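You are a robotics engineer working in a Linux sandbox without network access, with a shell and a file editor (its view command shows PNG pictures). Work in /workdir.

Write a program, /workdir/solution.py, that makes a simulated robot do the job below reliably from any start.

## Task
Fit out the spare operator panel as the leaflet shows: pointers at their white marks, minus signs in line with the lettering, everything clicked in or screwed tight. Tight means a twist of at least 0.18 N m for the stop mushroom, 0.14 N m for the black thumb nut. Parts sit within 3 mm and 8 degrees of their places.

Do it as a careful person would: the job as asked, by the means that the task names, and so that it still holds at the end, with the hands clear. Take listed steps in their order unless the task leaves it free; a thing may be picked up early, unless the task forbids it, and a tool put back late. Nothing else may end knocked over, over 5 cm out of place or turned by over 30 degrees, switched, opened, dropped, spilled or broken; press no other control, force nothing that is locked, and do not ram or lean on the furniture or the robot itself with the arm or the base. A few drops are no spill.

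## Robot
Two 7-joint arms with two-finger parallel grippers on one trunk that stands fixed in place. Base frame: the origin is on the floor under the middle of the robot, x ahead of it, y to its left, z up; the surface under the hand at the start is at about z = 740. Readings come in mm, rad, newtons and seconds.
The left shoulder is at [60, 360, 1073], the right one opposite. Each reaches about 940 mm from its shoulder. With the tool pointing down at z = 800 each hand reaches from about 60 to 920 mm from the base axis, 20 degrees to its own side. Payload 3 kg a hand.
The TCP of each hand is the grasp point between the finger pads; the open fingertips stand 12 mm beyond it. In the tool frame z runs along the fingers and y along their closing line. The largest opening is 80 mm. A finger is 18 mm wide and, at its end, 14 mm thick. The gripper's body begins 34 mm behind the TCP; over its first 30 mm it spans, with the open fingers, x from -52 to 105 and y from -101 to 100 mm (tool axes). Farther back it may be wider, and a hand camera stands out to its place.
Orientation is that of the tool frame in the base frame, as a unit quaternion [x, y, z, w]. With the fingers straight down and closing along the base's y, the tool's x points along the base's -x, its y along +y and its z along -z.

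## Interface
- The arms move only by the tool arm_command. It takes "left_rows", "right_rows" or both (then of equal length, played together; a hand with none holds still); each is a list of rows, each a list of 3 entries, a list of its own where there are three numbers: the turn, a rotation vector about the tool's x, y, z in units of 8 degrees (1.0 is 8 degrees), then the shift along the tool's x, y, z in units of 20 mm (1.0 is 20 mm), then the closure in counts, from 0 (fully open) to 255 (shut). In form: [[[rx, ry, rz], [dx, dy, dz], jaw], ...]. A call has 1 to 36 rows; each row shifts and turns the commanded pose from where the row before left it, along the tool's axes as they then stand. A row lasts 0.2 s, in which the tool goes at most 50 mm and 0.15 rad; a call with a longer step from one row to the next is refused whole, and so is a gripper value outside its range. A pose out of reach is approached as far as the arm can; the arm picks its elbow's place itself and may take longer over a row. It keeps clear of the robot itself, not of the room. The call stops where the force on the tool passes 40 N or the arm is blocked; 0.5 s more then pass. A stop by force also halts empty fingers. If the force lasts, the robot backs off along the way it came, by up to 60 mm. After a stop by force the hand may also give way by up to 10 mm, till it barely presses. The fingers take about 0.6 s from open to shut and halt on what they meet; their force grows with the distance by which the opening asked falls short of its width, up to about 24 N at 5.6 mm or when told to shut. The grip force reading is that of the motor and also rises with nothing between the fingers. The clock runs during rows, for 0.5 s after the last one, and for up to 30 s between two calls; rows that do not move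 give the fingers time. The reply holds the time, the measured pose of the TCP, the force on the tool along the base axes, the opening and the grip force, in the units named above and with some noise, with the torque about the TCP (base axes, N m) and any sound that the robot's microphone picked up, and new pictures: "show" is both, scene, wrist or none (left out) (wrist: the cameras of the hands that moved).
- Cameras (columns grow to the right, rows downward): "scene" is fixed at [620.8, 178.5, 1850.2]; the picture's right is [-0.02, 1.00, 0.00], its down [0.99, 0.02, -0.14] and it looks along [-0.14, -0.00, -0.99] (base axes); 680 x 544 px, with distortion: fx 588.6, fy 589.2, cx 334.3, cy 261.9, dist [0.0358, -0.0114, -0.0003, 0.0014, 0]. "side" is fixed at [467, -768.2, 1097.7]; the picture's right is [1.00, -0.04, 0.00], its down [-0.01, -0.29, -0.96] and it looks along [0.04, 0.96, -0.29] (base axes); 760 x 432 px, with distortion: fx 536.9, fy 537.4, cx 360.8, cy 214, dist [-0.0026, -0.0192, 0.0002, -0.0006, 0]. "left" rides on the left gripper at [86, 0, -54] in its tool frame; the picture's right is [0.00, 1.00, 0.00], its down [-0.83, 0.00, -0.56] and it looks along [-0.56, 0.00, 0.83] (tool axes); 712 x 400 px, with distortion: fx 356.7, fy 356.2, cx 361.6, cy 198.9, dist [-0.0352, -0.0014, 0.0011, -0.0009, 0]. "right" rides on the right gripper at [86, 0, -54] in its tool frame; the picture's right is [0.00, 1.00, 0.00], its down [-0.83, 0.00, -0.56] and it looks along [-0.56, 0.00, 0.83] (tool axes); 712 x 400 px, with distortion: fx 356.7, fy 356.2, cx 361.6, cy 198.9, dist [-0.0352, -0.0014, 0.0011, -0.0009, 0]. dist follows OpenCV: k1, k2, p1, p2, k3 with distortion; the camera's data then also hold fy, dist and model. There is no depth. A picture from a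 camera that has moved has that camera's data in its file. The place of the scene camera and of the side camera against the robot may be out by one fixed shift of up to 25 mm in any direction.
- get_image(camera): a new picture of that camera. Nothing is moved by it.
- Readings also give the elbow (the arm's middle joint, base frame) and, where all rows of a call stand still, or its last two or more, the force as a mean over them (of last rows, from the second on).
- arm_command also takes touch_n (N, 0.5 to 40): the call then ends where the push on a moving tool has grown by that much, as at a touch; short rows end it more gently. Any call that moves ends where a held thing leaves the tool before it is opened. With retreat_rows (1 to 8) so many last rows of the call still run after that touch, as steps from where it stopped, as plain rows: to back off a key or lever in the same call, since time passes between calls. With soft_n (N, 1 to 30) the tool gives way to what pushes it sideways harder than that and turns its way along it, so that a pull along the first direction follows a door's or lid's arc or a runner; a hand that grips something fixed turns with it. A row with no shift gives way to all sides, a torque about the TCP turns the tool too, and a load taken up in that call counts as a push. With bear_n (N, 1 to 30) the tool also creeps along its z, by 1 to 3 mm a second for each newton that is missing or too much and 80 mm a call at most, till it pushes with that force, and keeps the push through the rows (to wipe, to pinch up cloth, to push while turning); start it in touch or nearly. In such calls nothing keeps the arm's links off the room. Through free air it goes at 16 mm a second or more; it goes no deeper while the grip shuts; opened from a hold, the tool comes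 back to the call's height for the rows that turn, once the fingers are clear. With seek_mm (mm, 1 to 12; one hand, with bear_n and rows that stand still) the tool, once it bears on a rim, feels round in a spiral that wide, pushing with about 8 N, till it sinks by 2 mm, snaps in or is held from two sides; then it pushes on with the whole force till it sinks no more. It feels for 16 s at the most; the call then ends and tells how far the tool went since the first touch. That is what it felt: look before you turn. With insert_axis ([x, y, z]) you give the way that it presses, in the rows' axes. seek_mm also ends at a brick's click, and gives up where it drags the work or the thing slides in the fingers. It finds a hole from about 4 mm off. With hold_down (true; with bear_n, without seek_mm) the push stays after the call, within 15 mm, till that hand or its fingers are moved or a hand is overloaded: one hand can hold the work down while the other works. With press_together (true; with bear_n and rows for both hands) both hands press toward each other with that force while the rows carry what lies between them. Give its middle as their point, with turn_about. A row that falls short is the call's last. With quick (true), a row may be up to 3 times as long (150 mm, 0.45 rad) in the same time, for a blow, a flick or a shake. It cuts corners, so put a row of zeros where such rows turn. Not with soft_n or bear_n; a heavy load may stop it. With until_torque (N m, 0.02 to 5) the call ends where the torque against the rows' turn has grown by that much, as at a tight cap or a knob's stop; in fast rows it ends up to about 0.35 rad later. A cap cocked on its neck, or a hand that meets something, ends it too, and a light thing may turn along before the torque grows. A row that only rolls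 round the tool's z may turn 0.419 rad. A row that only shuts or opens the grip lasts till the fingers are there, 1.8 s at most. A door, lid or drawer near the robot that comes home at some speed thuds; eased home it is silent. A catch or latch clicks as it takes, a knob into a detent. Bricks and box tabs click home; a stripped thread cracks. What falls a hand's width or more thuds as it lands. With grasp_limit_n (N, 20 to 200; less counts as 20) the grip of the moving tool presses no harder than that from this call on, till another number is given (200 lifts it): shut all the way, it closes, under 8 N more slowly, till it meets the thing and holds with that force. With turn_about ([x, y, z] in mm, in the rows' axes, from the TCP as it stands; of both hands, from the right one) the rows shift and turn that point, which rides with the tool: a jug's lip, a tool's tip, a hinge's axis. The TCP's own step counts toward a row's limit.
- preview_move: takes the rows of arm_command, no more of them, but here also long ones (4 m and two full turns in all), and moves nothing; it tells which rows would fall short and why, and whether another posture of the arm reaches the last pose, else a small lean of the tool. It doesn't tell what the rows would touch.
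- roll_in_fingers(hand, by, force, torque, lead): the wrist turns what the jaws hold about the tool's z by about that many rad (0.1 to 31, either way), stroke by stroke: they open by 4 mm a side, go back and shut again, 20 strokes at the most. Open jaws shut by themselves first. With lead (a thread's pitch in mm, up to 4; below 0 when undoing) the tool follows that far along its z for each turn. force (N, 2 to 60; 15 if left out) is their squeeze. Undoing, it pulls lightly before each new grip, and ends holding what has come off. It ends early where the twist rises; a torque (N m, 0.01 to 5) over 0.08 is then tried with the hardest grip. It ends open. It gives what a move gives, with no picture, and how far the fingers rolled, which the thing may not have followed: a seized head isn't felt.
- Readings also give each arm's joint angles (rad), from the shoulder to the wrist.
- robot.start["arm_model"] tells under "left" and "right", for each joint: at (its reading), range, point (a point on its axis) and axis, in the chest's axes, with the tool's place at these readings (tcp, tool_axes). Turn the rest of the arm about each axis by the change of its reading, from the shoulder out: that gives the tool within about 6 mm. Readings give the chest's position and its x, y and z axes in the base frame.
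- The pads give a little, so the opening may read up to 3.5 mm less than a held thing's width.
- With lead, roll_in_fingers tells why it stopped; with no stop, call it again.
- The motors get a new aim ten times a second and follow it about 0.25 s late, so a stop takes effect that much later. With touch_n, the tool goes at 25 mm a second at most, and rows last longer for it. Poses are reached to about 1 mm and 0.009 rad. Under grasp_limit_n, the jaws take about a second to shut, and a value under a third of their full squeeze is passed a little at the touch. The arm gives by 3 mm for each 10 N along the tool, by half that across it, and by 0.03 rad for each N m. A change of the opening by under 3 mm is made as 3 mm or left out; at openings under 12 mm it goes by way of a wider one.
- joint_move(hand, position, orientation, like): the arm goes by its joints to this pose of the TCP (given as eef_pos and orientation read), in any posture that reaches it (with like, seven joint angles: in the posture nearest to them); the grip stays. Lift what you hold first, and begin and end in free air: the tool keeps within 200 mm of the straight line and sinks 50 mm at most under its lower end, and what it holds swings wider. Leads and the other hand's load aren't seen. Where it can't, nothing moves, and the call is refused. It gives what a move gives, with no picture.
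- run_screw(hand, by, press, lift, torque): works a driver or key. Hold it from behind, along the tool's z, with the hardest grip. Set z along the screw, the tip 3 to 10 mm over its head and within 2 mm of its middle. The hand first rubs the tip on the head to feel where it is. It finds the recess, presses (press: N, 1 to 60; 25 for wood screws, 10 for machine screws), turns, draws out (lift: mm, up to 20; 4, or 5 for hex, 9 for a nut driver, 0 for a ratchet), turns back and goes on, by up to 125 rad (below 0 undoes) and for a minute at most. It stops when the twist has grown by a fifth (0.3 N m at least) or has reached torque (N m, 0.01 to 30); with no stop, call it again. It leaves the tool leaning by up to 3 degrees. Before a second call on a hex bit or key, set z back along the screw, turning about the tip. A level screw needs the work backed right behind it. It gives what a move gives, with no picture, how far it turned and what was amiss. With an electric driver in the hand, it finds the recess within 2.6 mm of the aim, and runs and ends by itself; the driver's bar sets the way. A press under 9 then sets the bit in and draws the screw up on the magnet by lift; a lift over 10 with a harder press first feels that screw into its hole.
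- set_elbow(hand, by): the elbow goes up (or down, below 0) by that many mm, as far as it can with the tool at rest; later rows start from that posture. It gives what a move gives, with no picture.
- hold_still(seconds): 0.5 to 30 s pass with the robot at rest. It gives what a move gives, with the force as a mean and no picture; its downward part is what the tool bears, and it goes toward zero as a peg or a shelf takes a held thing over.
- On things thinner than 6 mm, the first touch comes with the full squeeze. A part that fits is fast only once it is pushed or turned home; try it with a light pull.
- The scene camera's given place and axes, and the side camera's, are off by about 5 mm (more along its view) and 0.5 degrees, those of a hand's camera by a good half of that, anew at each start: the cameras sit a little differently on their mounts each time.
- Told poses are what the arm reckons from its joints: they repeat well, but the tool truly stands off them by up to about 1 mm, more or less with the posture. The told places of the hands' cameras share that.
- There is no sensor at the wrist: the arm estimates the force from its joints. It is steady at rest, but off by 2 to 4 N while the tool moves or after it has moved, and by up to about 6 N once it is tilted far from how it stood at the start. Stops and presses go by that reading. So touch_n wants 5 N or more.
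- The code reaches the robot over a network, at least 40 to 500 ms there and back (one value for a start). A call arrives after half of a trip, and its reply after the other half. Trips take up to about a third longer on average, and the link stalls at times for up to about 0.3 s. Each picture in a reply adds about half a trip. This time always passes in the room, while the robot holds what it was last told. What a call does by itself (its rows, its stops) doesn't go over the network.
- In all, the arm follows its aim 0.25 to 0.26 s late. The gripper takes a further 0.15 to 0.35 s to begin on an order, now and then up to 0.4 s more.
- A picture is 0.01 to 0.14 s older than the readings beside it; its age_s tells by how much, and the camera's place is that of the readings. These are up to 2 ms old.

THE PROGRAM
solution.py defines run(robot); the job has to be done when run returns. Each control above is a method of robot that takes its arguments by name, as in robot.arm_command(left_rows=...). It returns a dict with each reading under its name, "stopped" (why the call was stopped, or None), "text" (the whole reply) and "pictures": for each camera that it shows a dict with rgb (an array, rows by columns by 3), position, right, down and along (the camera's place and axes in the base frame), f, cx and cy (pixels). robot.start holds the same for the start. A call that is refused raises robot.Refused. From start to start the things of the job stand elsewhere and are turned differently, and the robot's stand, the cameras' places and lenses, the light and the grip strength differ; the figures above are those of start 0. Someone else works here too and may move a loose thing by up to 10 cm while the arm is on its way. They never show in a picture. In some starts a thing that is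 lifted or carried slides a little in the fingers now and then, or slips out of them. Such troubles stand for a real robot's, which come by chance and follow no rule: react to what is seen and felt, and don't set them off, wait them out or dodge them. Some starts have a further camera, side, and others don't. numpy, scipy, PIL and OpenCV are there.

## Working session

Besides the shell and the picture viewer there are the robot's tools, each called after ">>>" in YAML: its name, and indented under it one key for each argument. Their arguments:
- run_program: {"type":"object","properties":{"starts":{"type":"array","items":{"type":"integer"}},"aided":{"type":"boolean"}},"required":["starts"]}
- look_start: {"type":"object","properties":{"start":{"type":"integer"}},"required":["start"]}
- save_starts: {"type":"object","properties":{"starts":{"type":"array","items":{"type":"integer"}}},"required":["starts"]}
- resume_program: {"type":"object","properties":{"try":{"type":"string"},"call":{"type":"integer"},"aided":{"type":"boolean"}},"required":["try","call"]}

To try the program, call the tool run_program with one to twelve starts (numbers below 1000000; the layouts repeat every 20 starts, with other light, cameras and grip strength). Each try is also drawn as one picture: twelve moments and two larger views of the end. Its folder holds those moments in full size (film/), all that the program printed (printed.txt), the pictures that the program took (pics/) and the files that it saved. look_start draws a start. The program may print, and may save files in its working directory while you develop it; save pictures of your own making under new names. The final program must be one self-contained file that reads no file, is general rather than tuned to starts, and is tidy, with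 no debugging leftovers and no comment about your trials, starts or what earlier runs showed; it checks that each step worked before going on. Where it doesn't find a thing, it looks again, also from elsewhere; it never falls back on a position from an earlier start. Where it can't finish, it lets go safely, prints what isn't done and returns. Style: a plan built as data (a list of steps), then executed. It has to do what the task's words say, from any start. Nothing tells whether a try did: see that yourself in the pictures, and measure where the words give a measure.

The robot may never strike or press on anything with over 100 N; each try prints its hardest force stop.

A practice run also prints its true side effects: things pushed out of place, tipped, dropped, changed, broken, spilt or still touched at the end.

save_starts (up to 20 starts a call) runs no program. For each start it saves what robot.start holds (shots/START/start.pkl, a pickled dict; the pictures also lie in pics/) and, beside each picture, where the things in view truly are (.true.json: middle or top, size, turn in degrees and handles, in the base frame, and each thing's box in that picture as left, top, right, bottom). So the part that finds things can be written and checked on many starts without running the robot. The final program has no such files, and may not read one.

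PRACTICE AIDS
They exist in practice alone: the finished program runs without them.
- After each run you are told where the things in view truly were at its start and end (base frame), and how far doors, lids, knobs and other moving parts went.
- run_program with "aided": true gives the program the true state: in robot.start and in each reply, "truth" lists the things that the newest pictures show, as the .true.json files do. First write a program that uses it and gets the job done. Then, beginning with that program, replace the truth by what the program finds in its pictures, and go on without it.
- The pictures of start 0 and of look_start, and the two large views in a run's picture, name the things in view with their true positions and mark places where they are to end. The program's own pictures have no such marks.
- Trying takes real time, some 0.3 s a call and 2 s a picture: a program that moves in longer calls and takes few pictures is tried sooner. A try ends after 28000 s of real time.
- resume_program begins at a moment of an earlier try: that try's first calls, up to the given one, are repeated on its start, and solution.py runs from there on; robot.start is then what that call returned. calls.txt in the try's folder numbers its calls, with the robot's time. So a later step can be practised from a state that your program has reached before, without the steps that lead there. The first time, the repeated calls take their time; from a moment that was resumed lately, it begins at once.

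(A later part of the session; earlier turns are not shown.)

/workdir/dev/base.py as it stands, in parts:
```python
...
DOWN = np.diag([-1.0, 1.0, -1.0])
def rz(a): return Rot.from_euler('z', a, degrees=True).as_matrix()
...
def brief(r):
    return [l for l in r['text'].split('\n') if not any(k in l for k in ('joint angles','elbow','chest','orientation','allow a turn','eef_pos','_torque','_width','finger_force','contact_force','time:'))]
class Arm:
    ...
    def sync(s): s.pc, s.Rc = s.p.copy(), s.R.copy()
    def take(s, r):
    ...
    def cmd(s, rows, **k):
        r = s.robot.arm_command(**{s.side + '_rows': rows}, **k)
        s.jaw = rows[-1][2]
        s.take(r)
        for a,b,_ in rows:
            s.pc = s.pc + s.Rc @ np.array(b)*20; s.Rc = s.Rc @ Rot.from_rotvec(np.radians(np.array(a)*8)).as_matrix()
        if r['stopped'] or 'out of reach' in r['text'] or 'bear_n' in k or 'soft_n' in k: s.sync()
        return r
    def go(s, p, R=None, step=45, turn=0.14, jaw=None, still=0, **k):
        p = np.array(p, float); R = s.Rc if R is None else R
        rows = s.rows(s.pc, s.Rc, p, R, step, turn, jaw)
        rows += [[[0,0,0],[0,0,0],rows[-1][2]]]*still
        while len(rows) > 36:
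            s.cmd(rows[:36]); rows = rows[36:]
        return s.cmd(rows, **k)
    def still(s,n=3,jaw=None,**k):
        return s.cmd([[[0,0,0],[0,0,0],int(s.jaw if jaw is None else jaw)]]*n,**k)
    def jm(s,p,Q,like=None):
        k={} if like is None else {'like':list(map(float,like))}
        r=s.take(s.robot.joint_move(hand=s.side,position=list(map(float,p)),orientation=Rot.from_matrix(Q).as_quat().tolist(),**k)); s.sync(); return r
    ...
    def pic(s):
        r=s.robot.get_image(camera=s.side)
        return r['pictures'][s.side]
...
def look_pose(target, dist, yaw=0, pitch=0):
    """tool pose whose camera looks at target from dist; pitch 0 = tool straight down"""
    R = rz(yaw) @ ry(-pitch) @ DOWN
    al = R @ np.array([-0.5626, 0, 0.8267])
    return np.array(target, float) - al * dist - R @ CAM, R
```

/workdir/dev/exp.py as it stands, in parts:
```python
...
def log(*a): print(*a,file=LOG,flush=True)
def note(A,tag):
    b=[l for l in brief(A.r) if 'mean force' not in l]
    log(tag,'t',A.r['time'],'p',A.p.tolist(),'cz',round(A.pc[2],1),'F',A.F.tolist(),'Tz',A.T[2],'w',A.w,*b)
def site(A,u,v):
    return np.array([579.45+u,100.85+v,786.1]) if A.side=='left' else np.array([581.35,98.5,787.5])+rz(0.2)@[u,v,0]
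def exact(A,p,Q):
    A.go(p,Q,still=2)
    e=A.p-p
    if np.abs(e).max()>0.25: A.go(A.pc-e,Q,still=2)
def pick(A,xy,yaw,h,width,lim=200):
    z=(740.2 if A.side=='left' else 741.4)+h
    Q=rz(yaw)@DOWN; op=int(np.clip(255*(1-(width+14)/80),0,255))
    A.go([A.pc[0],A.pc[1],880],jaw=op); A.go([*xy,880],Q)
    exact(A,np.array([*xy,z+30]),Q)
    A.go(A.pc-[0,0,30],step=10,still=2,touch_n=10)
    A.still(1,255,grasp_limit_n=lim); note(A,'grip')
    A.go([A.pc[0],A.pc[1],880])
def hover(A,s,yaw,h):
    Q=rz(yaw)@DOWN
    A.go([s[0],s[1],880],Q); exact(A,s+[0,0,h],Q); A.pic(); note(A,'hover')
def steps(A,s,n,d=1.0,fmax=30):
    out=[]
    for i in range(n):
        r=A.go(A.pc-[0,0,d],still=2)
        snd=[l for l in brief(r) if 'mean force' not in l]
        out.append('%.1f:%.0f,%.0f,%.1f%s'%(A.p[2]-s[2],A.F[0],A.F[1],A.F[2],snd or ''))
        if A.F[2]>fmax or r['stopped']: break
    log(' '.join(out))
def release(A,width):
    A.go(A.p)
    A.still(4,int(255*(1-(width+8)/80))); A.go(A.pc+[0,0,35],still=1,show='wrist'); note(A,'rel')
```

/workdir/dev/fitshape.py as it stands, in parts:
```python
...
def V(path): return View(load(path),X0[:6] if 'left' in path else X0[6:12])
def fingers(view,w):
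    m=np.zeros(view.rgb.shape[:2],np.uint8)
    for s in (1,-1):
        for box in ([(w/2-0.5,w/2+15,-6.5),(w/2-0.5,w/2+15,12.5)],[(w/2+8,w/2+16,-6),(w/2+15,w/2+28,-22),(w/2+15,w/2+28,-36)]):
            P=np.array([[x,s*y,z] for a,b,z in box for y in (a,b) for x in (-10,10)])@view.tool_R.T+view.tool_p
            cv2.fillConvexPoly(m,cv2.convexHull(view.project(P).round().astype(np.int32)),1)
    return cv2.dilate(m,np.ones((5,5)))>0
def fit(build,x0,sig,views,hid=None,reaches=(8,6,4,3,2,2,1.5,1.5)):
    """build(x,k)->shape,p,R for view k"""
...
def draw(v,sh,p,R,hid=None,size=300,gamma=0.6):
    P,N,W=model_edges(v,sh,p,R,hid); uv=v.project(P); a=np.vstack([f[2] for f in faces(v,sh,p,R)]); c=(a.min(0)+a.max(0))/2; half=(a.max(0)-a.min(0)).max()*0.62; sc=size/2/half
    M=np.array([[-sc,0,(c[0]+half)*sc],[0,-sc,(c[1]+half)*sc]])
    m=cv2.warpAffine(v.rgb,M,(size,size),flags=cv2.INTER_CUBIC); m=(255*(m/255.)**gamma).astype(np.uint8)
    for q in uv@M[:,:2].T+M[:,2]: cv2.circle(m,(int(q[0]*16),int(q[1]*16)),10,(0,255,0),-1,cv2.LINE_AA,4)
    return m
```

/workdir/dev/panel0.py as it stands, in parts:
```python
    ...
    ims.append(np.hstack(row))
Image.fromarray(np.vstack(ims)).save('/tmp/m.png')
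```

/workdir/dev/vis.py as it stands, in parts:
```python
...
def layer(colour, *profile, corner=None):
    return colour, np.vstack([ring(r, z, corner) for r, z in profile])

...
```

```bash
cd /workdir; cat runs/008*/log.txt; tail -2 runs/008*/calls.txt
```

```text
grip t 11.2 p [424.7, 296.7, 766.0] cz 766.2 F [0.4, 0.7, 0.3] Tz -0.04 w 28.8
hover t 17.8 p [519.4, 188.1, 814.7] cz 814.4 F [0.0, 0.1, -0.3] Tz 0.0 w 28.8
27.3:0,0,-0.2 26.3:0,1,-0.2 25.5:0,1,-0.4 24.8:-0,-0,1.2 24.6:-0,-0,2.3 23.9:-1,-1,3.9 23.8:-1,-2,5.1 20.8:1,-3,-0.5 19.8:0,-3,0.1 18.9:0,-3,0.1 18.3:0,-3,0.3 17.1:0,-3,0.2 15.8:1,-4,-0.5 15.4:0,-3,0.7 15.3:-1,-3,4.0 15.0:-2,-3,6.4 14.9:-2,-2,8.9 14.2:-3,-3,8.6['heard: snap'] 14.2:-4,-3,9.5 14.1:-4,-4,14.2 14.1:-6,-3,16.0 14.1:-5,-3,16.1 14.0:-6,-3,18.8 14.0:-7,-3,21.4 13.1:-8,-0,23.1 12.9:-8,-0,23.8 12.3:-8,0,25.2 12.3:-10,1,29.5
rel t 62.0 p [519.9, 186.6, 833.2] cz 833.4 F [0.5, 0.0, 1.0] Tz -0.11 w 38.9
grip t 72.6 p [531.6, 394.3, 756.8] cz 756.8 F [-0.1, 0.4, 0.8] Tz -0.1 w 19.4
hover t 79.0 p [578.2, 167.0, 819.7] cz 819.5 F [0.1, -1.2, 1.2] Tz -0.06 w 19.4
32.6:0,-1,1.3 31.7:-0,-1,1.1 30.6:-0,-0,1.3 29.8:0,-1,1.0 29.4:1,-2,2.5 29.3:0,-1,3.4 26.8:1,-2,0.4 26.3:0,-3,1.2 25.1:0,-1,0.4 24.7:0,-3,1.1 23.0:0,-1,0.6 22.2:0,-3,1.5 20.8:0,-1,0.4 20.3:0,-3,1.2 20.0:0,-1,2.6 20.0:-1,-2,5.1 20.0:-1,0,7.4 19.9:0,-1,8.8 19.9:-1,-1,10.9 19.8:-2,-1,13.3 19.8:-3,-0,15.4 19.5:-3,-0,17.1 19.0:-3,-0,16.8['heard: snap'] 18.3:-4,0,17.4 17.3:-4,0,19.4 17.3:-4,0,19.9 17.3:-6,1,22.2 17.3:-6,1,24.6
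rel t 122.8 p [579.0, 166.2, 838.6] cz 838.4 F [-0.9, 0.3, -0.4] Tz -0.09 w 28.3
grip t 134.6 p [592.7, 542.5, 753.6] cz 752.8 F [-1.5, -0.8, 0.1] Tz -0.07 w 52.8
hover t 140.0 p [622.4, 227.1, 821.3] cz 821.1 F [-1.4, 0.0, -0.4] Tz -0.08 w 52.8
34.3:-1,-0,-0.3 32.0:-2,-0,-0.2 31.0:-2,-1,-0.3 29.1:-1,-0,-0.4 28.1:-1,-0,-0.1 26.8:-1,-0,0.1 24.9:-1,-0,0.0 23.7:-1,-1,0.0 22.0:-1,-0,0.0 20.4:-0,-1,0.2 18.8:-0,-0,0.1 17.6:-1,-0,0.5 15.9:-0,-1,0.6 14.4:-0,-0,-0.2 13.4:-0,-0,0.3 13.3:-1,0,4.3 13.3:-2,-1,6.3 13.2:-2,1,10.2
rel t 170.2 p [622.9, 227.3, 834.8] cz 834.3 F [0.1, -0.1, 0.0] Tz -0.17 w 62.6
grip t 184.5 p [422.4, -52.2, 763.2] cz 763.4 F [1.5, -0.6, 0.7] Tz 0.15 w 19.2
hover t 190.1 p [618.5, 16.7, 812.7] cz 812.5 F [0.5, -1.4, 0.8] Tz 0.14 w 19.2
24.2:0,-1,1.1 23.0:1,-1,1.7 21.9:1,-1,1.8 21.0:1,-1,1.6 20.5:1,-0,2.5 20.1:1,2,3.6 18.4:2,3,2.2 17.9:2,3,2.4 16.9:2,3,2.3 15.3:2,3,1.8 15.2:2,2,3.8 15.1:2,2,5.6 15.1:3,2,6.6 15.0:0,1,9.5 15.0:1,1,10.8 14.0:2,2,11.7['heard: snap'] 13.9:1,0,13.3 13.9:0,-1,15.4 13.9:-1,-1,17.5 13.9:-2,-1,19.3 13.8:-2,-2,21.3 13.7:-4,-2,23.2 13.6:-4,-3,25.0 13.5:-5,-4,27.2
rel t 228.3 p [618.7, 18.2, 835.8] cz 836.0 F [-1.1, -0.8, 0.6] Tz 0.0 w 28.3
grip t 239.4 p [665.3, -143.1, 754.7] cz 754.6 F [2.0, 0.2, 1.0] Tz 0.13 w 56.6
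hover t 245.5 p [526.5, -13.9, 838.9] cz 839.1 F [2.5, -0.2, -0.1] Tz -0.01 w 56.6
49.6:2,-1,0.2 47.7:2,0,0.7 45.6:2,1,1.2 43.9:2,1,1.1 41.4:2,-0,0.9 39.8:2,-1,0.8 37.9:2,-0,1.0 35.3:3,0,0.9 33.9:3,-0,0.8 31.6:3,0,0.9 29.6:2,0,0.7 27.6:2,-0,0.7 25.5:3,-1,0.7 23.8:3,-0,1.5 22.2:2,1,2.9 21.1:1,1,4.8 17.7:3,3,2.9 15.5:3,3,1.7 13.7:3,3,2.2 13.3:2,2,5.5 13.3:-0,0,10.9
rel t 279.4 p [526.0, -12.5, 836.2] cz 835.8 F [1.2, -1.4, 0.6] Tz 0.04 w 66.7
grip t 290.9 p [690.5, -233.8, 756.2] cz 756.5 F [0.1, -1.7, -0.6] Tz 0.16 w 44.6
hover t 297.3 p [526.9, -13.3, 841.5] cz 841.1 F [0.6, -1.6, 0.4] Tz 0.06 w 44.6
52.2:1,-1,2.0 50.7:1,-1,1.9 50.2:1,2,3.5 50.3:0,2,5.7 45.8:-0,2,2.8 44.2:-0,2,3.9 42.7:-1,1,4.6 41.3:-1,1,4.9 39.8:-1,2,4.3 38.7:0,2,4.1 37.3:-1,2,3.8 36.1:-0,2,3.0 34.4:0,2,2.9 33.0:0,3,2.1 31.0:-1,4,1.8 29.3:-2,3,1.4 28.1:-1,4,1.7 26.8:-2,4,1.6 25.4:-2,4,1.7 24.4:-2,3,3.5 24.4:-3,2,6.6 24.4:-4,1,10.7 24.4:-3,1,12.2 24.4:-4,-0,16.6 24.4:-5,-1,18.8
rel t 336.9 p [525.8, -12.3, 847.0] cz 846.9 F [0.7, 0.8, 1.0] Tz -0.03 w 54.7
grip t 348.1 p [354.6, -278.6, 754.4] cz 754.3 F [-0.1, -0.3, 1.0] Tz 0.04 w 25.0
hover t 354.8 p [526.5, -13.6, 840.5] cz 840.5 F [1.7, -3.4, 1.5] Tz 0.02 w 25.0
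51.9:2,-3,1.5 51.0:2,-3,1.3 50.0:2,-3,2.0 49.9:2,-3,3.8 49.9:1,-4,6.0 49.9:0,-4,8.2 49.9:-0,-5,10.4
244 363.6 s arm_command
245 365.1 s arm_command
```

```bash
cd /workdir; cat > solution.py <<'EOF'
import sys; sys.path.insert(0,'/workdir/dev')
from exp import *
def run(robot):
    L, R = Arm(robot,'left'), Arm(robot,'right')
    log([l for l in R.r['text'].split('\n') if 'allow' in l])
    for i in range(3):
        r=R.cmd([[[0,0,1.5],[0,0,0],255]]*5,bear_n=5); note(R,'turn')
    log([l for l in R.r['text'].split('\n') if 'allow' in l])
    for i in range(4):
        r=R.take(robot.roll_in_fingers(hand='right',by=12.5,lead=1.25,torque=0.2)); R.sync(); note(R,'roll'); log(R.q, R.r['right_finger_force'])
        R.pic()
EOF
```

```text
(no output)
```

>>> resume_program:
  try: "008_start0"
  call: 245

```text
start 0: the program ran to its end; ended at 552 s after 11 calls; force stops 0; side effects: none; picture: runs/009_start0/film.png
truly, at the start (base frame, mm): stop collar middle [593.0, 541.0, 745.0], turned 73.0 degrees; scale ring middle [664.0, -142.0, 744.0], turned 110.0 degrees; hand feed wheel middle [689.0, -234.0, 748.0], turned -121.0 degrees; green lamp lens middle [783.0, 421.0, 751.0], turned 11.0 degrees; orange lamp lens middle [399.0, 171.0, 751.0], turned -114.0 degrees; red lamp lens middle [698.0, 217.0, 751.0], turned -86.0 degrees; green push button middle [622.0, 435.0, 753.0], turned -144.0 degrees; red push button middle [426.0, 296.0, 753.0], turned -118.0 degrees; white push button middle [737.0, 350.0, 753.0], turned 147.0 degrees; blue push button middle [427.0, 96.0, 753.0], turned 86.0 degrees; pointer knob middle [313.0, 411.0, 749.0], turned 0.0 degrees; pointer knob middle [532.0, 393.0, 749.0], turned -77.0 degrees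; pointer knob middle [486.0, -191.0, 749.0], turned 162.0 degrees; white plus keycap middle [797.0, -164.0, 750.0], turned -85.0 degrees; yellow minus keycap middle [420.0, -51.0, 750.0], turned -161.0 degrees; yellow minus keycap middle [712.0, -2.0, 750.0], turned 47.0 degrees
truly, at the end (base frame, mm): stop collar middle [623.0, 227.0, 791.0], turned 73.0 degrees; scale ring middle [525.0, -12.0, 790.0], turned 110.0 degrees; hand feed wheel middle [525.0, -13.0, 804.0], turned -122.0 degrees; green lamp lens middle [783.0, 421.0, 751.0], turned 11.0 degrees; orange lamp lens middle [399.0, 171.0, 751.0], turned -114.0 degrees; red lamp lens middle [698.0, 217.0, 751.0], turned -86.0 degrees; green push button middle [622.0, 435.0, 753.0], turned -144.0 degrees; red push button middle [520.0, 187.0, 788.0], turned -76.0 degrees; white push button middle [737.0, 350.0, 753.0], turned 147.0 degrees; blue push button middle [427.0, 96.0, 753.0], turned 86.0 degrees; pointer knob middle [313.0, 411.0, 749.0], turned 0.0 degrees; pointer knob middle [579.0, 166.0, 798.0], turned -91.0 degrees; pointer knob middle [486.0, -191.0, 749.0], turned 162.0 degrees; white plus keycap middle [797.0, -164.0, 750.0], turned -85.0 degrees; yellow minus keycap middle [617.0, 18.0, 788.0], turned -90.0 degrees; yellow minus keycap middle [712.0, -2.0, 750.0], turned 47.0 degrees
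```

```bash
cd /workdir; cat runs/009*/log.txt
```

```text
["right joints allow a turn about the tool's z of: [2.094, -4.887]"]
turn t 366.9 p [526.9, -14.3, 836.9] cz 836.9 F [2.1, -2.0, 4.6] Tz 0.07 w 25.0
turn t 368.8 p [523.0, -14.9, 835.0] cz 835.0 F [-8.9, -4.0, 0.0] Tz 0.08 w 25.0
turn t 369.8 p [522.8, -14.0, 836.1] cz 836.1 F [-12.0, -4.5, 4.6] Tz 0.03 w 25.0 right hand out of reach, approached as far as the arm can: row 1 (row 1: joint 7 at its end (1 is at the shoulder); short by 0.0 mm and 0.122 rad)
["right joints allow a turn about the tool's z of: [0.0, -6.283]"]
roll t 428.4 p [524.7, -11.8, 832.7] cz 832.7 F [1.3, -0.9, -0.1] Tz -0.02 w 38.9 fingers rolled: 12.497 strokes: 6
[ 0.869  0.478 -0.22   2.103  0.173  0.574 -0.485] 0.1
roll t 480.0 p [525.6, -11.7, 830.8] cz 830.8 F [1.2, 0.4, 0.8] Tz -0.05 w 38.9 fingers rolled: 12.497 strokes: 6
[ 0.656  0.471 -0.012  2.105 -0.016  0.56  -0.417] 0.2
roll t 538.0 p [525.4, -11.7, 828.8] cz 828.8 F [0.2, 1.4, 0.0] Tz 0.0 w 38.9 fingers rolled: 11.397 strokes: 7 stopped: the twist at the wrist rose to the torque asked for
[ 0.939  0.497 -0.286  2.096  0.206  0.578  1.218] 0.0
roll t 551.8 p [525.1, -10.9, 829.0] cz 829.0 F [-0.4, -2.1, 0.2] Tz -0.09 w 39.1 fingers rolled: 0.297 strokes: 2 stopped: the twist at the wrist rose to the torque asked for
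[ 1.002  0.508 -0.347  2.091  0.262  0.59   1.548] 0.1
```

```bash
cd /workdir; cat > dev/crop.py <<'EOF'
import sys,numpy as np,cv2
from PIL import Image
# crop.py cols x0 y0 x1 y1 scale gamma files
cols=int(sys.argv[1]); x0,y0,x1,y1=map(int,sys.argv[2:6]); sc=float(sys.argv[6]); g=float(sys.argv[7])
ims=[]
for f in sys.argv[8:]:
    m=np.array(Image.open(f).convert('RGB'))[y0:y1,x0:x1][::-1,::-1]
    m=cv2.resize((255*(m/255.)**g).astype(np.uint8),None,fx=sc,fy=sc,interpolation=cv2.INTER_CUBIC if sc>1 else cv2.INTER_AREA)
    cv2.putText(m,f.split('/')[-1][:-4],(3,12),0,0.4,(255,255,0),1); ims.append(m)
while len(ims)%cols: ims.append(ims[0]*0)
Image.fromarray(np.vstack([np.hstack(ims[i:i+cols]) for i in range(0,len(ims),cols)])).save('/tmp/m.png')
EOF
python3 dev/crop.py 6 241 130 481 400 1.25 0.7 $(ls runs/008*/pics/*.png | tail -13) $(ls runs/009*/pics/*right.png | tail -4)
```

```text
(no output)
```

View /tmp/m.png

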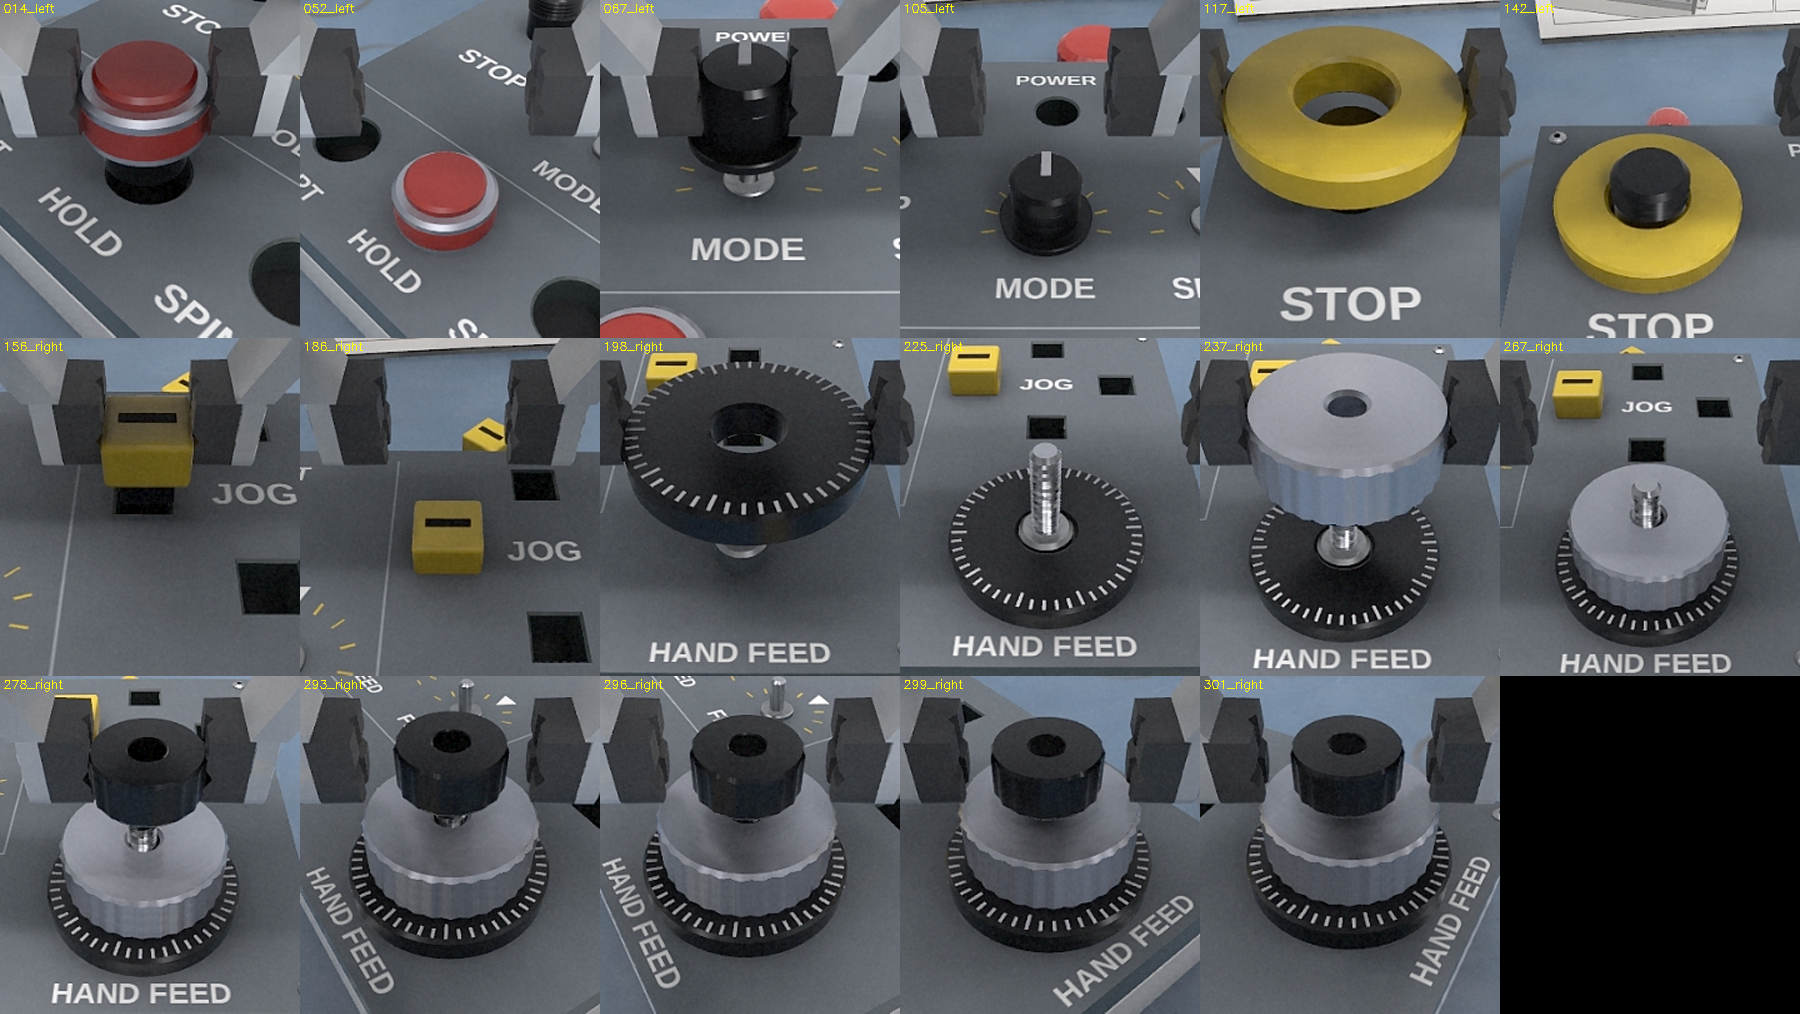

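```bash
cd /workdir; cat > /tmp/f2.py <<'EOF'
import sys; sys.path.insert(0,'/workdir/dev')
from fitshape import *
def disc(c,r,h,ri,ch=0.7): return [layer(c,(r-ch,0),(r,ch),(r,h-ch),(r-ch,h)),layer('hole',(ri,h+0.1))]
I=np.eye(3); ims=[]
for f in [glob.glob('/workdir/runs/008*/pics/278_right.png')[0]]+sorted(glob.glob('/workdir/runs/009*/pics/*right.png'))[-4:]:
    v=V(f); hid=fingers(v,25 if '278' in f else 38.9)
    def b(x,k): return disc('black',13.2,x[3],4.4),x[:3],I
    x=fit(b,[526.3,-13.5,v.tool_p[2]-13,11.5],[0.3,0.3,5,1],[v],[hid]); print(f[-14:],v.tool_p.round(1),x.round(2),'bottom',round(x[2]-787.5,1)); ims.append(draw(v,*b(x,0),hid))
    def b(x,k): return disc('steel',22.8,16,4.4)[:1],x[:3],I
    x=fit(b,[526.3,-13.5,797],[0.3,0.3,5],[v],[hid]); print('    wheel top',round(x[2]+16-787.5,1),x.round(1))
Image.fromarray(np.hstack(ims)).save('/tmp/m.png')
EOF
python3 /tmp/f2.py; cat runs/009*/calls.txt | tail -12 | tr '\n' ';'
```

```text
/278_right.png [526.9 -14.7 839.8] [526.27 -13.69 827.33  12.49] bottom 39.8
    wheel top 25.8 [526.2 -14.1 797.3]
/293_right.png [525.2 -12.9 832. ] [526.34 -13.47 819.84  11.61] bottom 32.3
    wheel top 25.5 [526.5 -13.4 797. ]
/296_right.png [526.4 -13.1 830. ] [526.41 -13.53 818.21  12.52] bottom 30.7
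    wheel top 25.6 [526.5 -13.7 797.1]
/299_right.png [526.1 -12.6 828.4] [526.52 -13.49 818.02  10.33] bottom 30.5
    wheel top 25.8 [526.2 -13.9 797.3]
/301_right.png [525.8 -11.7 828.4] [526.41 -13.65 817.69  10.45] bottom 30.2
    wheel top 25.9 [526.  -13.8 797.4]
245 365.1 s arm_command;246 366.9 s arm_command;247 368.8 s arm_command;248 369.8 s arm_command;249 428.4 s roll_in_fingers;250 428.7 s get_image;251 480.0 s roll_in_fingers;252 480.5 s get_image;253 538.0 s roll_in_fingers;254 538.2 s get_image;255 551.8 s roll_in_fingers;256 552.2 s get_image;
```

```bash
cd /workdir; cat > solution.py <<'EOF'
import sys; sys.path.insert(0,'/workdir/dev')
from exp import *
def run(robot):
    L, R = Arm(robot,'left'), Arm(robot,'right')
    R.go([450,-400,1000], DOWN)
    pick(L,[592.7,542],0,13,54); s=site(L,43,126); hover(L,s,0,35); L.go(s+[0,0,13],step=5,touch_n=6); release(L,54)
    pick(L,[711.5,141.4],0,29,40); s=site(L,43,126); hover(L,s,0,70)
    # side look at the held mushroom and at the nut
    L.go([600,230,900],rz(-90)@DOWN)
    p,Q=look_pose([600,230,885],260,90,50)
    R.jm(p+[0,-50,80],Q); R.go(p,Q,still=2,show='wrist'); note(R,'side'); note(L,'side')
    R.go(p+[0,-100,100],Q); R.jm([450,-400,1000],DOWN,like=[0.2,-0.4,-0.1,2.5,0,1,0.1])
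    for yaw,pitch in ((-70,38),(0,0),(90,0)):
        p,Q=look_pose([354,-279,747],150,yaw,pitch); R.go(p+[0,0,60],Q); R.go(p,Q,still=2,show='wrist',touch_n=10); note(R,'nut'); R.go(p+[0,0,60],Q)
    R.go([450,-400,1000], DOWN)
    hover(L,s,0,52); steps(L,s,14,1,8)
    for i in range(3):
        r=L.take(robot.roll_in_fingers(hand='left',by=12.5,lead=1.5,torque=0.25)); L.sync(); note(L,'roll')
        L.pic()
        if 'twist' in r['text']: break
EOF
```

```text
(no output)
```

>>> run_program:
  starts: [0]

```text
start 0: the program ran to its end; ended at 190 s after 61 calls; force stops 0; side effects: none; picture: runs/010_start0/film.png
truly, at the start (base frame, mm): stop collar middle [593.0, 541.0, 745.0], turned 73.0 degrees; scale ring middle [664.0, -142.0, 744.0], turned 110.0 degrees; hand feed wheel middle [689.0, -234.0, 748.0], turned -121.0 degrees; green lamp lens middle [783.0, 421.0, 751.0], turned 11.0 degrees; orange lamp lens middle [399.0, 171.0, 751.0], turned -114.0 degrees; red lamp lens middle [698.0, 217.0, 751.0], turned -86.0 degrees; green push button middle [622.0, 435.0, 753.0], turned -144.0 degrees; red push button middle [426.0, 296.0, 753.0], turned -118.0 degrees; white push button middle [737.0, 350.0, 753.0], turned 147.0 degrees; blue push button middle [427.0, 96.0, 753.0], turned 86.0 degrees; pointer knob middle [313.0, 411.0, 749.0], turned 0.0 degrees; pointer knob middle [532.0, 393.0, 749.0], turned -77.0 degrees; pointer knob middle [486.0, -191.0, 749.0], turned 162.0 degrees; white plus keycap middle [797.0, -164.0, 750.0], turned -85.0 degrees; yellow minus keycap middle [420.0, -51.0, 750.0], turned -161.0 degrees; yellow minus keycap middle [712.0, -2.0, 750.0], turned 47.0 degrees
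truly, at the end (base frame, mm): stop collar middle [623.0, 227.0, 791.0], turned 73.0 degrees; scale ring middle [664.0, -142.0, 744.0], turned 110.0 degrees; hand feed wheel middle [689.0, -234.0, 748.0], turned -121.0 degrees; green lamp lens middle [783.0, 421.0, 751.0], turned 11.0 degrees; orange lamp lens middle [399.0, 171.0, 751.0], turned -114.0 degrees; red lamp lens middle [698.0, 217.0, 751.0], turned -86.0 degrees; green push button middle [622.0, 435.0, 753.0], turned -144.0 degrees; red push button middle [426.0, 296.0, 753.0], turned -118.0 degrees; white push button middle [737.0, 350.0, 753.0], turned 147.0 degrees; blue push button middle [427.0, 96.0, 753.0], turned 86.0 degrees; pointer knob middle [313.0, 411.0, 749.0], turned 0.0 degrees; pointer knob middle [532.0, 393.0, 749.0], turned -77.0 degrees; pointer knob middle [486.0, -191.0, 749.0], turned 162.0 degrees; white plus keycap middle [797.0, -164.0, 750.0], turned -85.0 degrees; yellow minus keycap middle [420.0, -51.0, 750.0], turned -161.0 degrees; yellow minus keycap middle [712.0, -2.0, 750.0], turned 47.0 degrees
```

```bash
cd /workdir; cat runs/010*/log.txt; tail -1 runs/010*/calls.txt;  python3 dev/crop.py 6 241 130 481 400 1.25 0.7 $(ls runs/010*/pics/*.png | tail -n +7)
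```

```text
grip t 12.7 p [592.6, 541.6, 753.4] cz 753.2 F [-0.1, 0.8, -0.7] Tz -0.13 w 52.8
hover t 19.6 p [622.8, 227.1, 820.9] cz 821.3 F [0.0, 0.5, -0.4] Tz -0.13 w 52.8
rel t 25.8 p [622.6, 226.9, 835.4] cz 834.7 F [0.5, 1.2, -0.5] Tz -0.04 w 62.6
grip t 36.6 p [712.2, 141.2, 769.3] cz 769.4 F [-0.6, 0.4, -0.3] Tz -0.2 w 38.4
hover t 42.6 p [622.0, 226.8, 856.0] cz 856.3 F [0.2, 0.1, 0.3] Tz -0.06 w 38.4
side t 51.6 p [599.2, 68.3, 941.8] cz 942.3 F [0.2, -1.4, -0.7] Tz -0.01 w 79.9
side t 46.2 p [599.6, 229.4, 899.9] cz 900.0 F [-0.2, -0.7, -0.2] Tz -0.03 w 38.4
nut t 63.5 p [340.2, -239.1, 803.4] cz 803.2 F [4.0, -1.7, 0.0] Tz -0.07 w 79.9
nut t 71.2 p [355.7, -278.5, 817.2] cz 817.0 F [1.4, -0.6, 2.3] Tz -0.02 w 79.9
nut t 79.5 p [354.2, -276.7, 817.6] cz 817.0 F [2.7, 0.7, 1.9] Tz 0.01 w 79.9
hover t 90.3 p [622.7, 226.5, 837.8] cz 838.5 F [-0.1, 0.5, -0.8] Tz -0.17 w 38.4
50.5:-0,1,-0.7 49.7:-0,1,-0.7 48.7:-1,1,-0.8 47.5:-0,1,-0.6 46.6:-0,0,-0.6 45.6:-0,0,-0.1 44.0:1,-1,-1.7 44.0:0,-2,-0.5 44.0:-1,-2,1.6 44.0:-2,-2,3.7 44.0:-3,-2,5.9 44.0:-4,-2,8.1
roll t 150.7 p [622.5, 225.8, 827.8] cz 827.8 F [0.0, 0.8, -0.2] Tz 0.0 w 58.3 fingers rolled: 12.497 strokes: 5
roll t 189.3 p [622.8, 225.9, 827.3] cz 827.3 F [-0.5, -0.1, -0.2] Tz 0.04 w 58.6 fingers rolled: 6.493 strokes: 4 stopped: the twist at the wrist rose to the torque asked for
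61 189.7 s get_image
```

View /tmp/m.png

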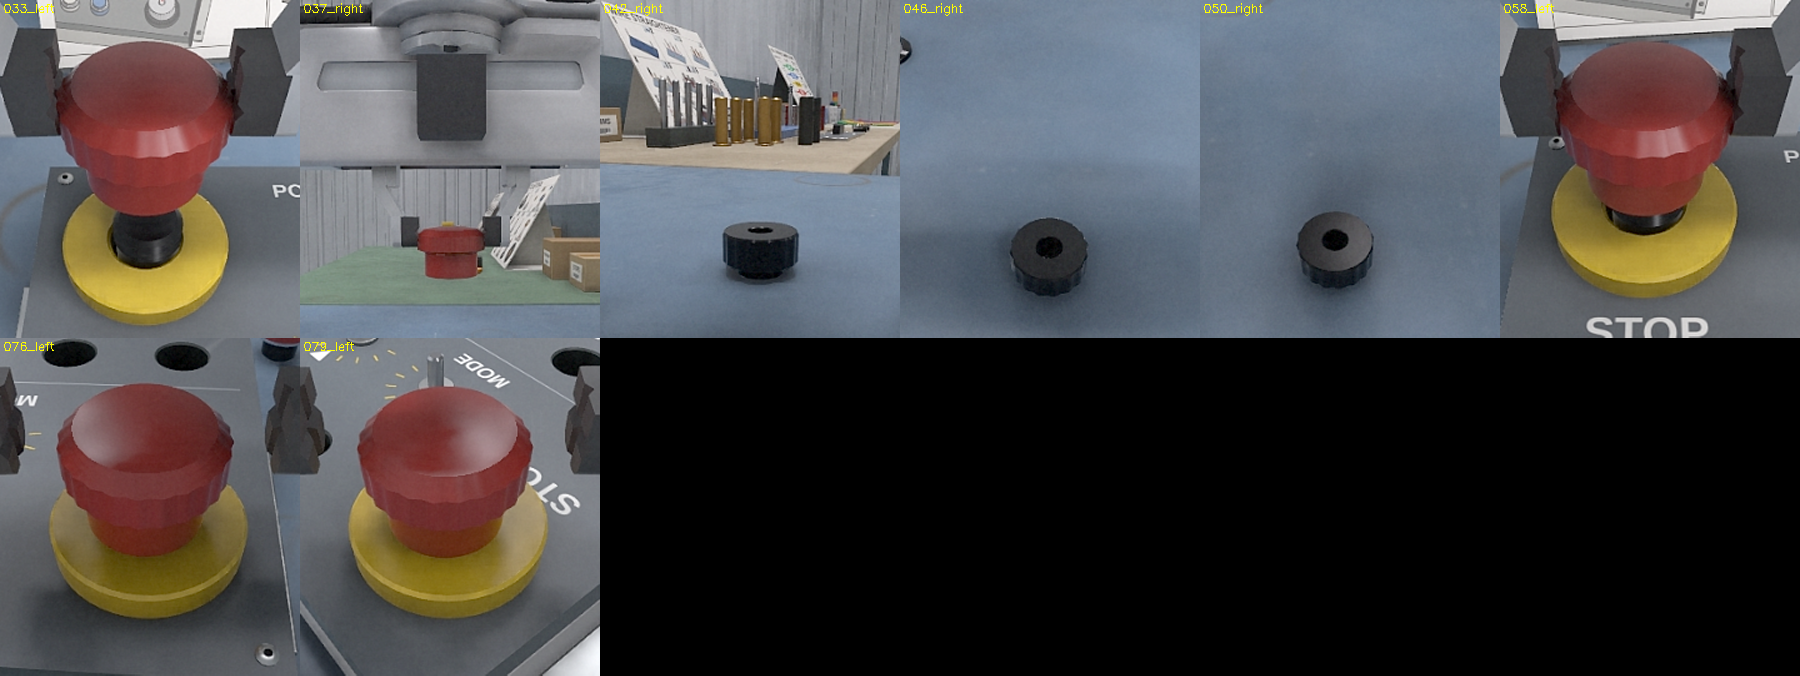

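```bash
cd /workdir; cat > solution.py <<'EOF'
import sys; sys.path.insert(0,'/workdir/dev')
from exp import *
def run(robot):
    L, R = Arm(robot,'left'), Arm(robot,'right')
    L.jaw=60
    log([l for l in L.r['text'].split('\n') if 'allow' in l])
    s=site(L,43,126); L.go(s+[0,0,39],rz(60)@DOWN,still=2); note(L,'open')
    L.still(1,255); L.still(3); note(L,'grip')
    def sweep(d,n):
        out=[]
        for i in range(n):
            r=L.cmd([[[0,0,d/8],[0,0,0],255]]+[[[0,0,0],[0,0,0],255]]*2)
            a=np.degrees(np.arctan2(-L.R[1,0],-L.R[0,0]))
            out.append('%.1f:%.2f%s'%(a,L.T[2],[l for l in brief(r) if 'mean force' not in l] or ''))
        log(' '.join(out))
    sweep(2,20); L.pic(); sweep(-2,25); sweep(4,20); L.pic()
EOF
cat > /tmp/f3.py <<'EOF'
import sys; sys.path.insert(0,'/workdir/dev')
from fitshape import *
I=np.eye(3); r='/workdir/runs/010_start0/pics/'; ims=[]
def nut(x): return [layer('black',(x[0],0),(x[0],x[1])),layer('black',(x[2]-0.7,x[1]),(x[2],x[1]+0.7),(x[2],x[3]-0.7),(x[2]-0.7,x[3])),layer('hole',(x[4],x[3]+0.1))]
def b(x,k): return nut(x[3:]),x[:3],I
v=[V(r+f+'_right.png') for f in ('042','046','050')]+[V('/workdir/runs/003_start0/pics/025_right.png')]
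x=fit(b,[352,-279,741.4,8,3,13.2,15,4.4],[5,5,1,2,2,2,2,2],v); print('nut',x.round(2)); ims+=[draw(q,*b(x,0)) for q in v[:2]]
def mush(x): return [layer('red',(x[0],0),(x[0],x[1])),layer('red',(x[2],x[1]),(x[2],x[3]),(x[4],x[5]),(x[6],x[7]))]
def b(x,k): return mush(x[9:]),x[3*k:3*k+3],I
v=[V(r+'033_left.png'),V(r+'037_right.png'),V(r+'079_left.png')]
x=fit(b,[622,226.8,827,601,227,872,622.5,226.8,796.1,15,16,19.7,24,15,28.5,7,30],[2,2,1,3,3,3,0.5,0.5,1]+[2]*8,v,[fingers(v[0],38.4),None,None]); print('mush',x.round(2)); ims+=[draw(q,*b(x,k)) for k,q in enumerate(v)]
Image.fromarray(np.hstack(ims)).save('/tmp/m.png')
EOF
python3 /tmp/f3.py
```

```text
nut [ 351.52 -279.72  740.84    8.85    2.9    12.61   14.69    4.16]
mush [621.51 227.62 827.13 601.35 227.86 871.33 622.53 226.74 796.12  15.46  15.45  19.78  23.57  16.08  27.23   6.8   28.93]
```

>>> resume_program:
  try: "010_start0"
  call: 61

```text
start 0: the program ran to its end; ended at 287 s after 70 calls; force stops 0; side effects: op mushroom is still touched; picture: runs/011_start0/film.png
truly, at the start (base frame, mm): stop collar middle [593.0, 541.0, 745.0], turned 73.0 degrees; scale ring middle [664.0, -142.0, 744.0], turned 110.0 degrees; hand feed wheel middle [689.0, -234.0, 748.0], turned -121.0 degrees; green lamp lens middle [783.0, 421.0, 751.0], turned 11.0 degrees; orange lamp lens middle [399.0, 171.0, 751.0], turned -114.0 degrees; red lamp lens middle [698.0, 217.0, 751.0], turned -86.0 degrees; green push button middle [622.0, 435.0, 753.0], turned -144.0 degrees; red push button middle [426.0, 296.0, 753.0], turned -118.0 degrees; white push button middle [737.0, 350.0, 753.0], turned 147.0 degrees; blue push button middle [427.0, 96.0, 753.0], turned 86.0 degrees; pointer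 knob middle [313.0, 411.0, 749.0], turned 0.0 degrees; pointer knob middle [532.0, 393.0, 749.0], turned -77.0 degrees; pointer knob middle [486.0, -191.0, 749.0], turned 162.0 degrees; white plus keycap middle [797.0, -164.0, 750.0], turned -85.0 degrees; yellow minus keycap middle [420.0, -51.0, 750.0], turned -161.0 degrees; yellow minus keycap middle [712.0, -2.0, 750.0], turned 47.0 degrees
truly, at the end (base frame, mm): stop collar middle [623.0, 227.0, 791.0], turned 73.0 degrees; scale ring middle [664.0, -142.0, 744.0], turned 110.0 degrees; hand feed wheel middle [689.0, -234.0, 748.0], turned -121.0 degrees; green lamp lens middle [783.0, 421.0, 751.0], turned 11.0 degrees; orange lamp lens middle [399.0, 171.0, 751.0], turned -114.0 degrees; red lamp lens middle [698.0, 217.0, 751.0], turned -86.0 degrees; green push button middle [622.0, 435.0, 753.0], turned -144.0 degrees; red push button middle [426.0, 296.0, 753.0], turned -118.0 degrees; white push button middle [737.0, 350.0, 753.0], turned 147.0 degrees; blue push button middle [427.0, 96.0, 753.0], turned 86.0 degrees; pointer knob middle [313.0, 411.0, 749.0], turned 0.0 degrees; pointer knob middle [532.0, 393.0, 749.0], turned -77.0 degrees; pointer knob middle [486.0, -191.0, 749.0], turned 162.0 degrees; white plus keycap middle [797.0, -164.0, 750.0], turned -85.0 degrees; yellow minus keycap middle [420.0, -51.0, 750.0], turned -161.0 degrees; yellow minus keycap middle [712.0, -2.0, 750.0], turned 47.0 degrees
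```

```bash
cd /workdir; cat runs/011*/log.txt
```

```text
[]
open t 194.5 p [622.6, 226.7, 825.3] cz 825.3 F [-0.9, -0.1, 0.2] Tz 0.05 w 61.4 left hand out of reach, approached as far as the arm can: row 19 (row 19: joint 7 at its end (1 is at the shoulder); short by 0.0 mm and 0.14 rad)
grip t 197.8 p [622.8, 226.6, 825.3] cz 825.3 F [1.4, -0.6, 0.0] Tz 0.18 w 38.6
93.6:0.04 93.6:0.19 93.6:0.26 93.6:0.28 93.6:-0.01 93.6:0.16 93.7:0.03 93.7:0.09 93.7:0.01 93.7:-0.08 93.6:-0.02 93.7:0.10 93.7:0.08 93.7:0.04 93.7:0.03 93.7:-0.16 93.7:0.07 93.7:0.03 93.7:-0.12 93.7:0.08
95.3:-0.18 97.4:-0.25 99.1:-0.25 101.4:-0.21 103.3:-0.18 105.3:-0.13 107.5:-0.17 109.4:-0.22 111.4:-0.17 113.7:-0.16 115.3:-0.15 117.7:-0.09 119.3:-0.09 121.4:-0.16 123.5:-0.11 125.7:-0.22 127.4:-0.26 129.3:-0.29 131.5:-0.26 133.6:-0.27 135.8:-0.27 137.5:-0.20 139.6:-0.23 141.5:-0.19 143.4:-0.12
139.7:-0.12 135.5:-0.08 131.8:-0.16 127.7:-0.12 123.5:-0.14 119.9:-0.10 115.8:-0.12 111.8:-0.10 107.8:0.03 103.6:0.13 100.1:0.11 96.4:0.03 94.2:0.17 94.0:0.08['left hand out of reach, approached as far as the arm can: row 1 (row 1: joint 7 at its end (1 is at the shoulder); short by 0.0 mm and 0.07 rad)'] 93.9:0.08['left hand out of reach, approached as far as the arm can: row 1 (row 1: joint 7 at its end (1 is at the shoulder); short by 0.0 mm and 0.07 rad)'] 93.8:-0.04['left hand out of reach, approached as far as the arm can: row 1 (row 1: joint 7 at its end (1 is at the shoulder); short by 0.0 mm and 0.07 rad)'] 93.8:0.10['left hand out of reach, approached as far as the arm can: row 1 (row 1: joint 7 at its end (1 is at the shoulder); short by 0.0 mm and 0.07 rad)'] 93.8:-0.04['left hand out of reach, approached as far as the arm can: row 1 (row 1: joint 7 at its end (1 is at the shoulder); short by 0.0 mm and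 0.07 rad)'] 93.8:-0.10['left hand out of reach, approached as far as the arm can: row 1 (row 1: joint 7 at its end (1 is at the shoulder); short by 0.0 mm and 0.07 rad)'] 93.8:-0.27['left hand out of reach, approached as far as the arm can: row 1 (row 1: joint 7 at its end (1 is at the shoulder); short by 0.0 mm and 0.07 rad)']
```

View /tmp/m.png

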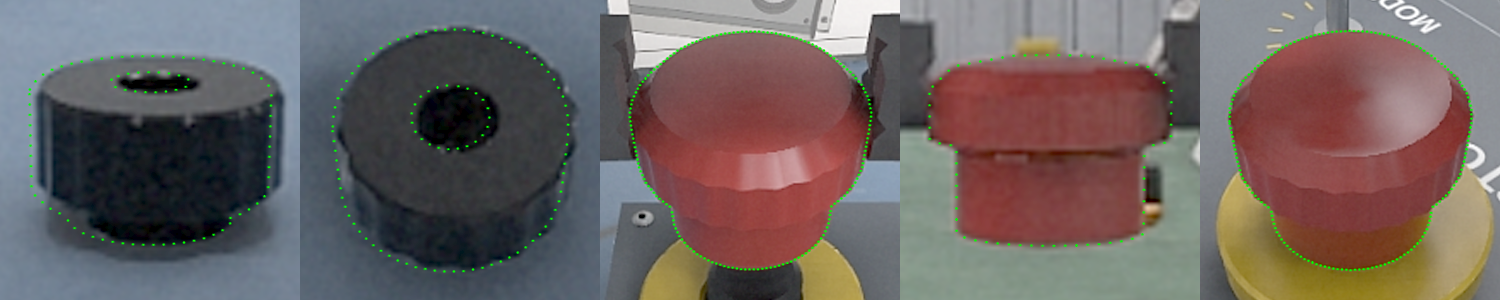

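```bash
cd /workdir; cat > solution.py <<'EOF'
import sys; sys.path.insert(0,'/workdir/dev')
from exp import *
def run(robot):
    L, R = Arm(robot,'left'), Arm(robot,'right')
    L.jaw=60
    s=site(L,43,126)
    L.cmd([[[0,0,-2.5],[0,0,0],60]]*13); exact(L,s+[0,0,39],L.Rc); note(L,'open'); log(L.q)
    def mean(n=4): return np.mean([L.take(robot.hold_still(seconds=0.5))['left_torque'][2] for _ in range(n)])
    log('free',mean(10))
    L.still(1,255); log('grip',mean(10))
    def sweep(d,n):
        out=[]
        for i in range(n):
            r=L.cmd([[[0,0,d/8],[0,0,0],255]])
            a=np.degrees(np.arctan2(-L.R[1,0],-L.R[0,0]))
            out.append('%.0f:%.2f%s'%(a,mean(),[l[:40] for l in brief(r) if 'mean force' not in l] or ''))
        log(' '.join(out))
    sweep(3,6); sweep(10,10); L.pic(); sweep(-3,6); sweep(-12,10); L.pic(); sweep(12,14)
    L.still(3,60); log('free',mean(10))
EOF
```

```text
(no output)
```

>>> resume_program:
  try: "010_start0"
  call: 61

```text
start 0: the program ran to its end; ended at 532 s after 267 calls; force stops 0; side effects: none; picture: runs/012_start0/film.png
truly, at the start (base frame, mm): stop collar middle [593.0, 541.0, 745.0], turned 73.0 degrees; scale ring middle [664.0, -142.0, 744.0], turned 110.0 degrees; hand feed wheel middle [689.0, -234.0, 748.0], turned -121.0 degrees; green lamp lens middle [783.0, 421.0, 751.0], turned 11.0 degrees; orange lamp lens middle [399.0, 171.0, 751.0], turned -114.0 degrees; red lamp lens middle [698.0, 217.0, 751.0], turned -86.0 degrees; green push button middle [622.0, 435.0, 753.0], turned -144.0 degrees; red push button middle [426.0, 296.0, 753.0], turned -118.0 degrees; white push button middle [737.0, 350.0, 753.0], turned 147.0 degrees; blue push button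 middle [427.0, 96.0, 753.0], turned 86.0 degrees; pointer knob middle [313.0, 411.0, 749.0], turned 0.0 degrees; pointer knob middle [532.0, 393.0, 749.0], turned -77.0 degrees; pointer knob middle [486.0, -191.0, 749.0], turned 162.0 degrees; white plus keycap middle [797.0, -164.0, 750.0], turned -85.0 degrees; yellow minus keycap middle [420.0, -51.0, 750.0], turned -161.0 degrees; yellow minus keycap middle [712.0, -2.0, 750.0], turned 47.0 degrees
truly, at the end (base frame, mm): stop collar middle [623.0, 227.0, 791.0], turned 73.0 degrees; scale ring middle [664.0, -142.0, 744.0], turned 110.0 degrees; hand feed wheel middle [689.0, -234.0, 748.0], turned -121.0 degrees; green lamp lens middle [783.0, 421.0, 751.0], turned 11.0 degrees; orange lamp lens middle [399.0, 171.0, 751.0], turned -114.0 degrees; red lamp lens middle [698.0, 217.0, 751.0], turned -86.0 degrees; green push button middle [622.0, 435.0, 753.0], turned -144.0 degrees; red push button middle [426.0, 296.0, 753.0], turned -118.0 degrees; white push button middle [737.0, 350.0, 753.0], turned 147.0 degrees; blue push button middle [427.0, 96.0, 753.0], turned 86.0 degrees; pointer knob middle [313.0, 411.0, 749.0], turned 0.0 degrees; pointer knob middle [532.0, 393.0, 749.0], turned -77.0 degrees; pointer knob middle [486.0, -191.0, 749.0], turned 162.0 degrees; white plus keycap middle [797.0, -164.0, 750.0], turned -85.0 degrees; yellow minus keycap middle [420.0, -51.0, 750.0], turned -161.0 degrees; yellow minus keycap middle [712.0, -2.0, 750.0], turned 47.0 degrees
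```

```bash
cd /workdir; cat runs/012*/log.txt
```

```text
open t 197.7 p [622.3, 226.7, 824.9] cz 825.3 F [-1.2, 0.7, 0.2] Tz -0.12 w 61.4
[ 1.016  0.667 -0.777  2.072  0.726  0.693  2.04 ]
free -0.11699999999999999
grip -0.135
129:0.12 125:-0.27 123:-0.01 120:0.02 117:0.09 114:0.14
103:-0.07 93:-0.08 84:0.03 73:-0.12 64:0.10 53:-0.12 44:0.22 34:0.16 24:0.21 14:-0.03
15:-0.05 18:-0.06 21:0.20 24:0.04 27:-0.09 30:-0.23
42:-0.31 55:-0.18 67:-0.03 79:-0.01 91:-0.04 103:-0.15 115:-0.17 127:-0.01 139:0.15 149:-0.03
137:-0.05 125:-0.07 113:-0.05 101:0.00 89:0.02 77:-0.01 65:-0.09 53:-0.12 41:0.04 30:0.17 18:0.24 6:-0.20 -6:0.17 -18:0.19
free 0.009
```

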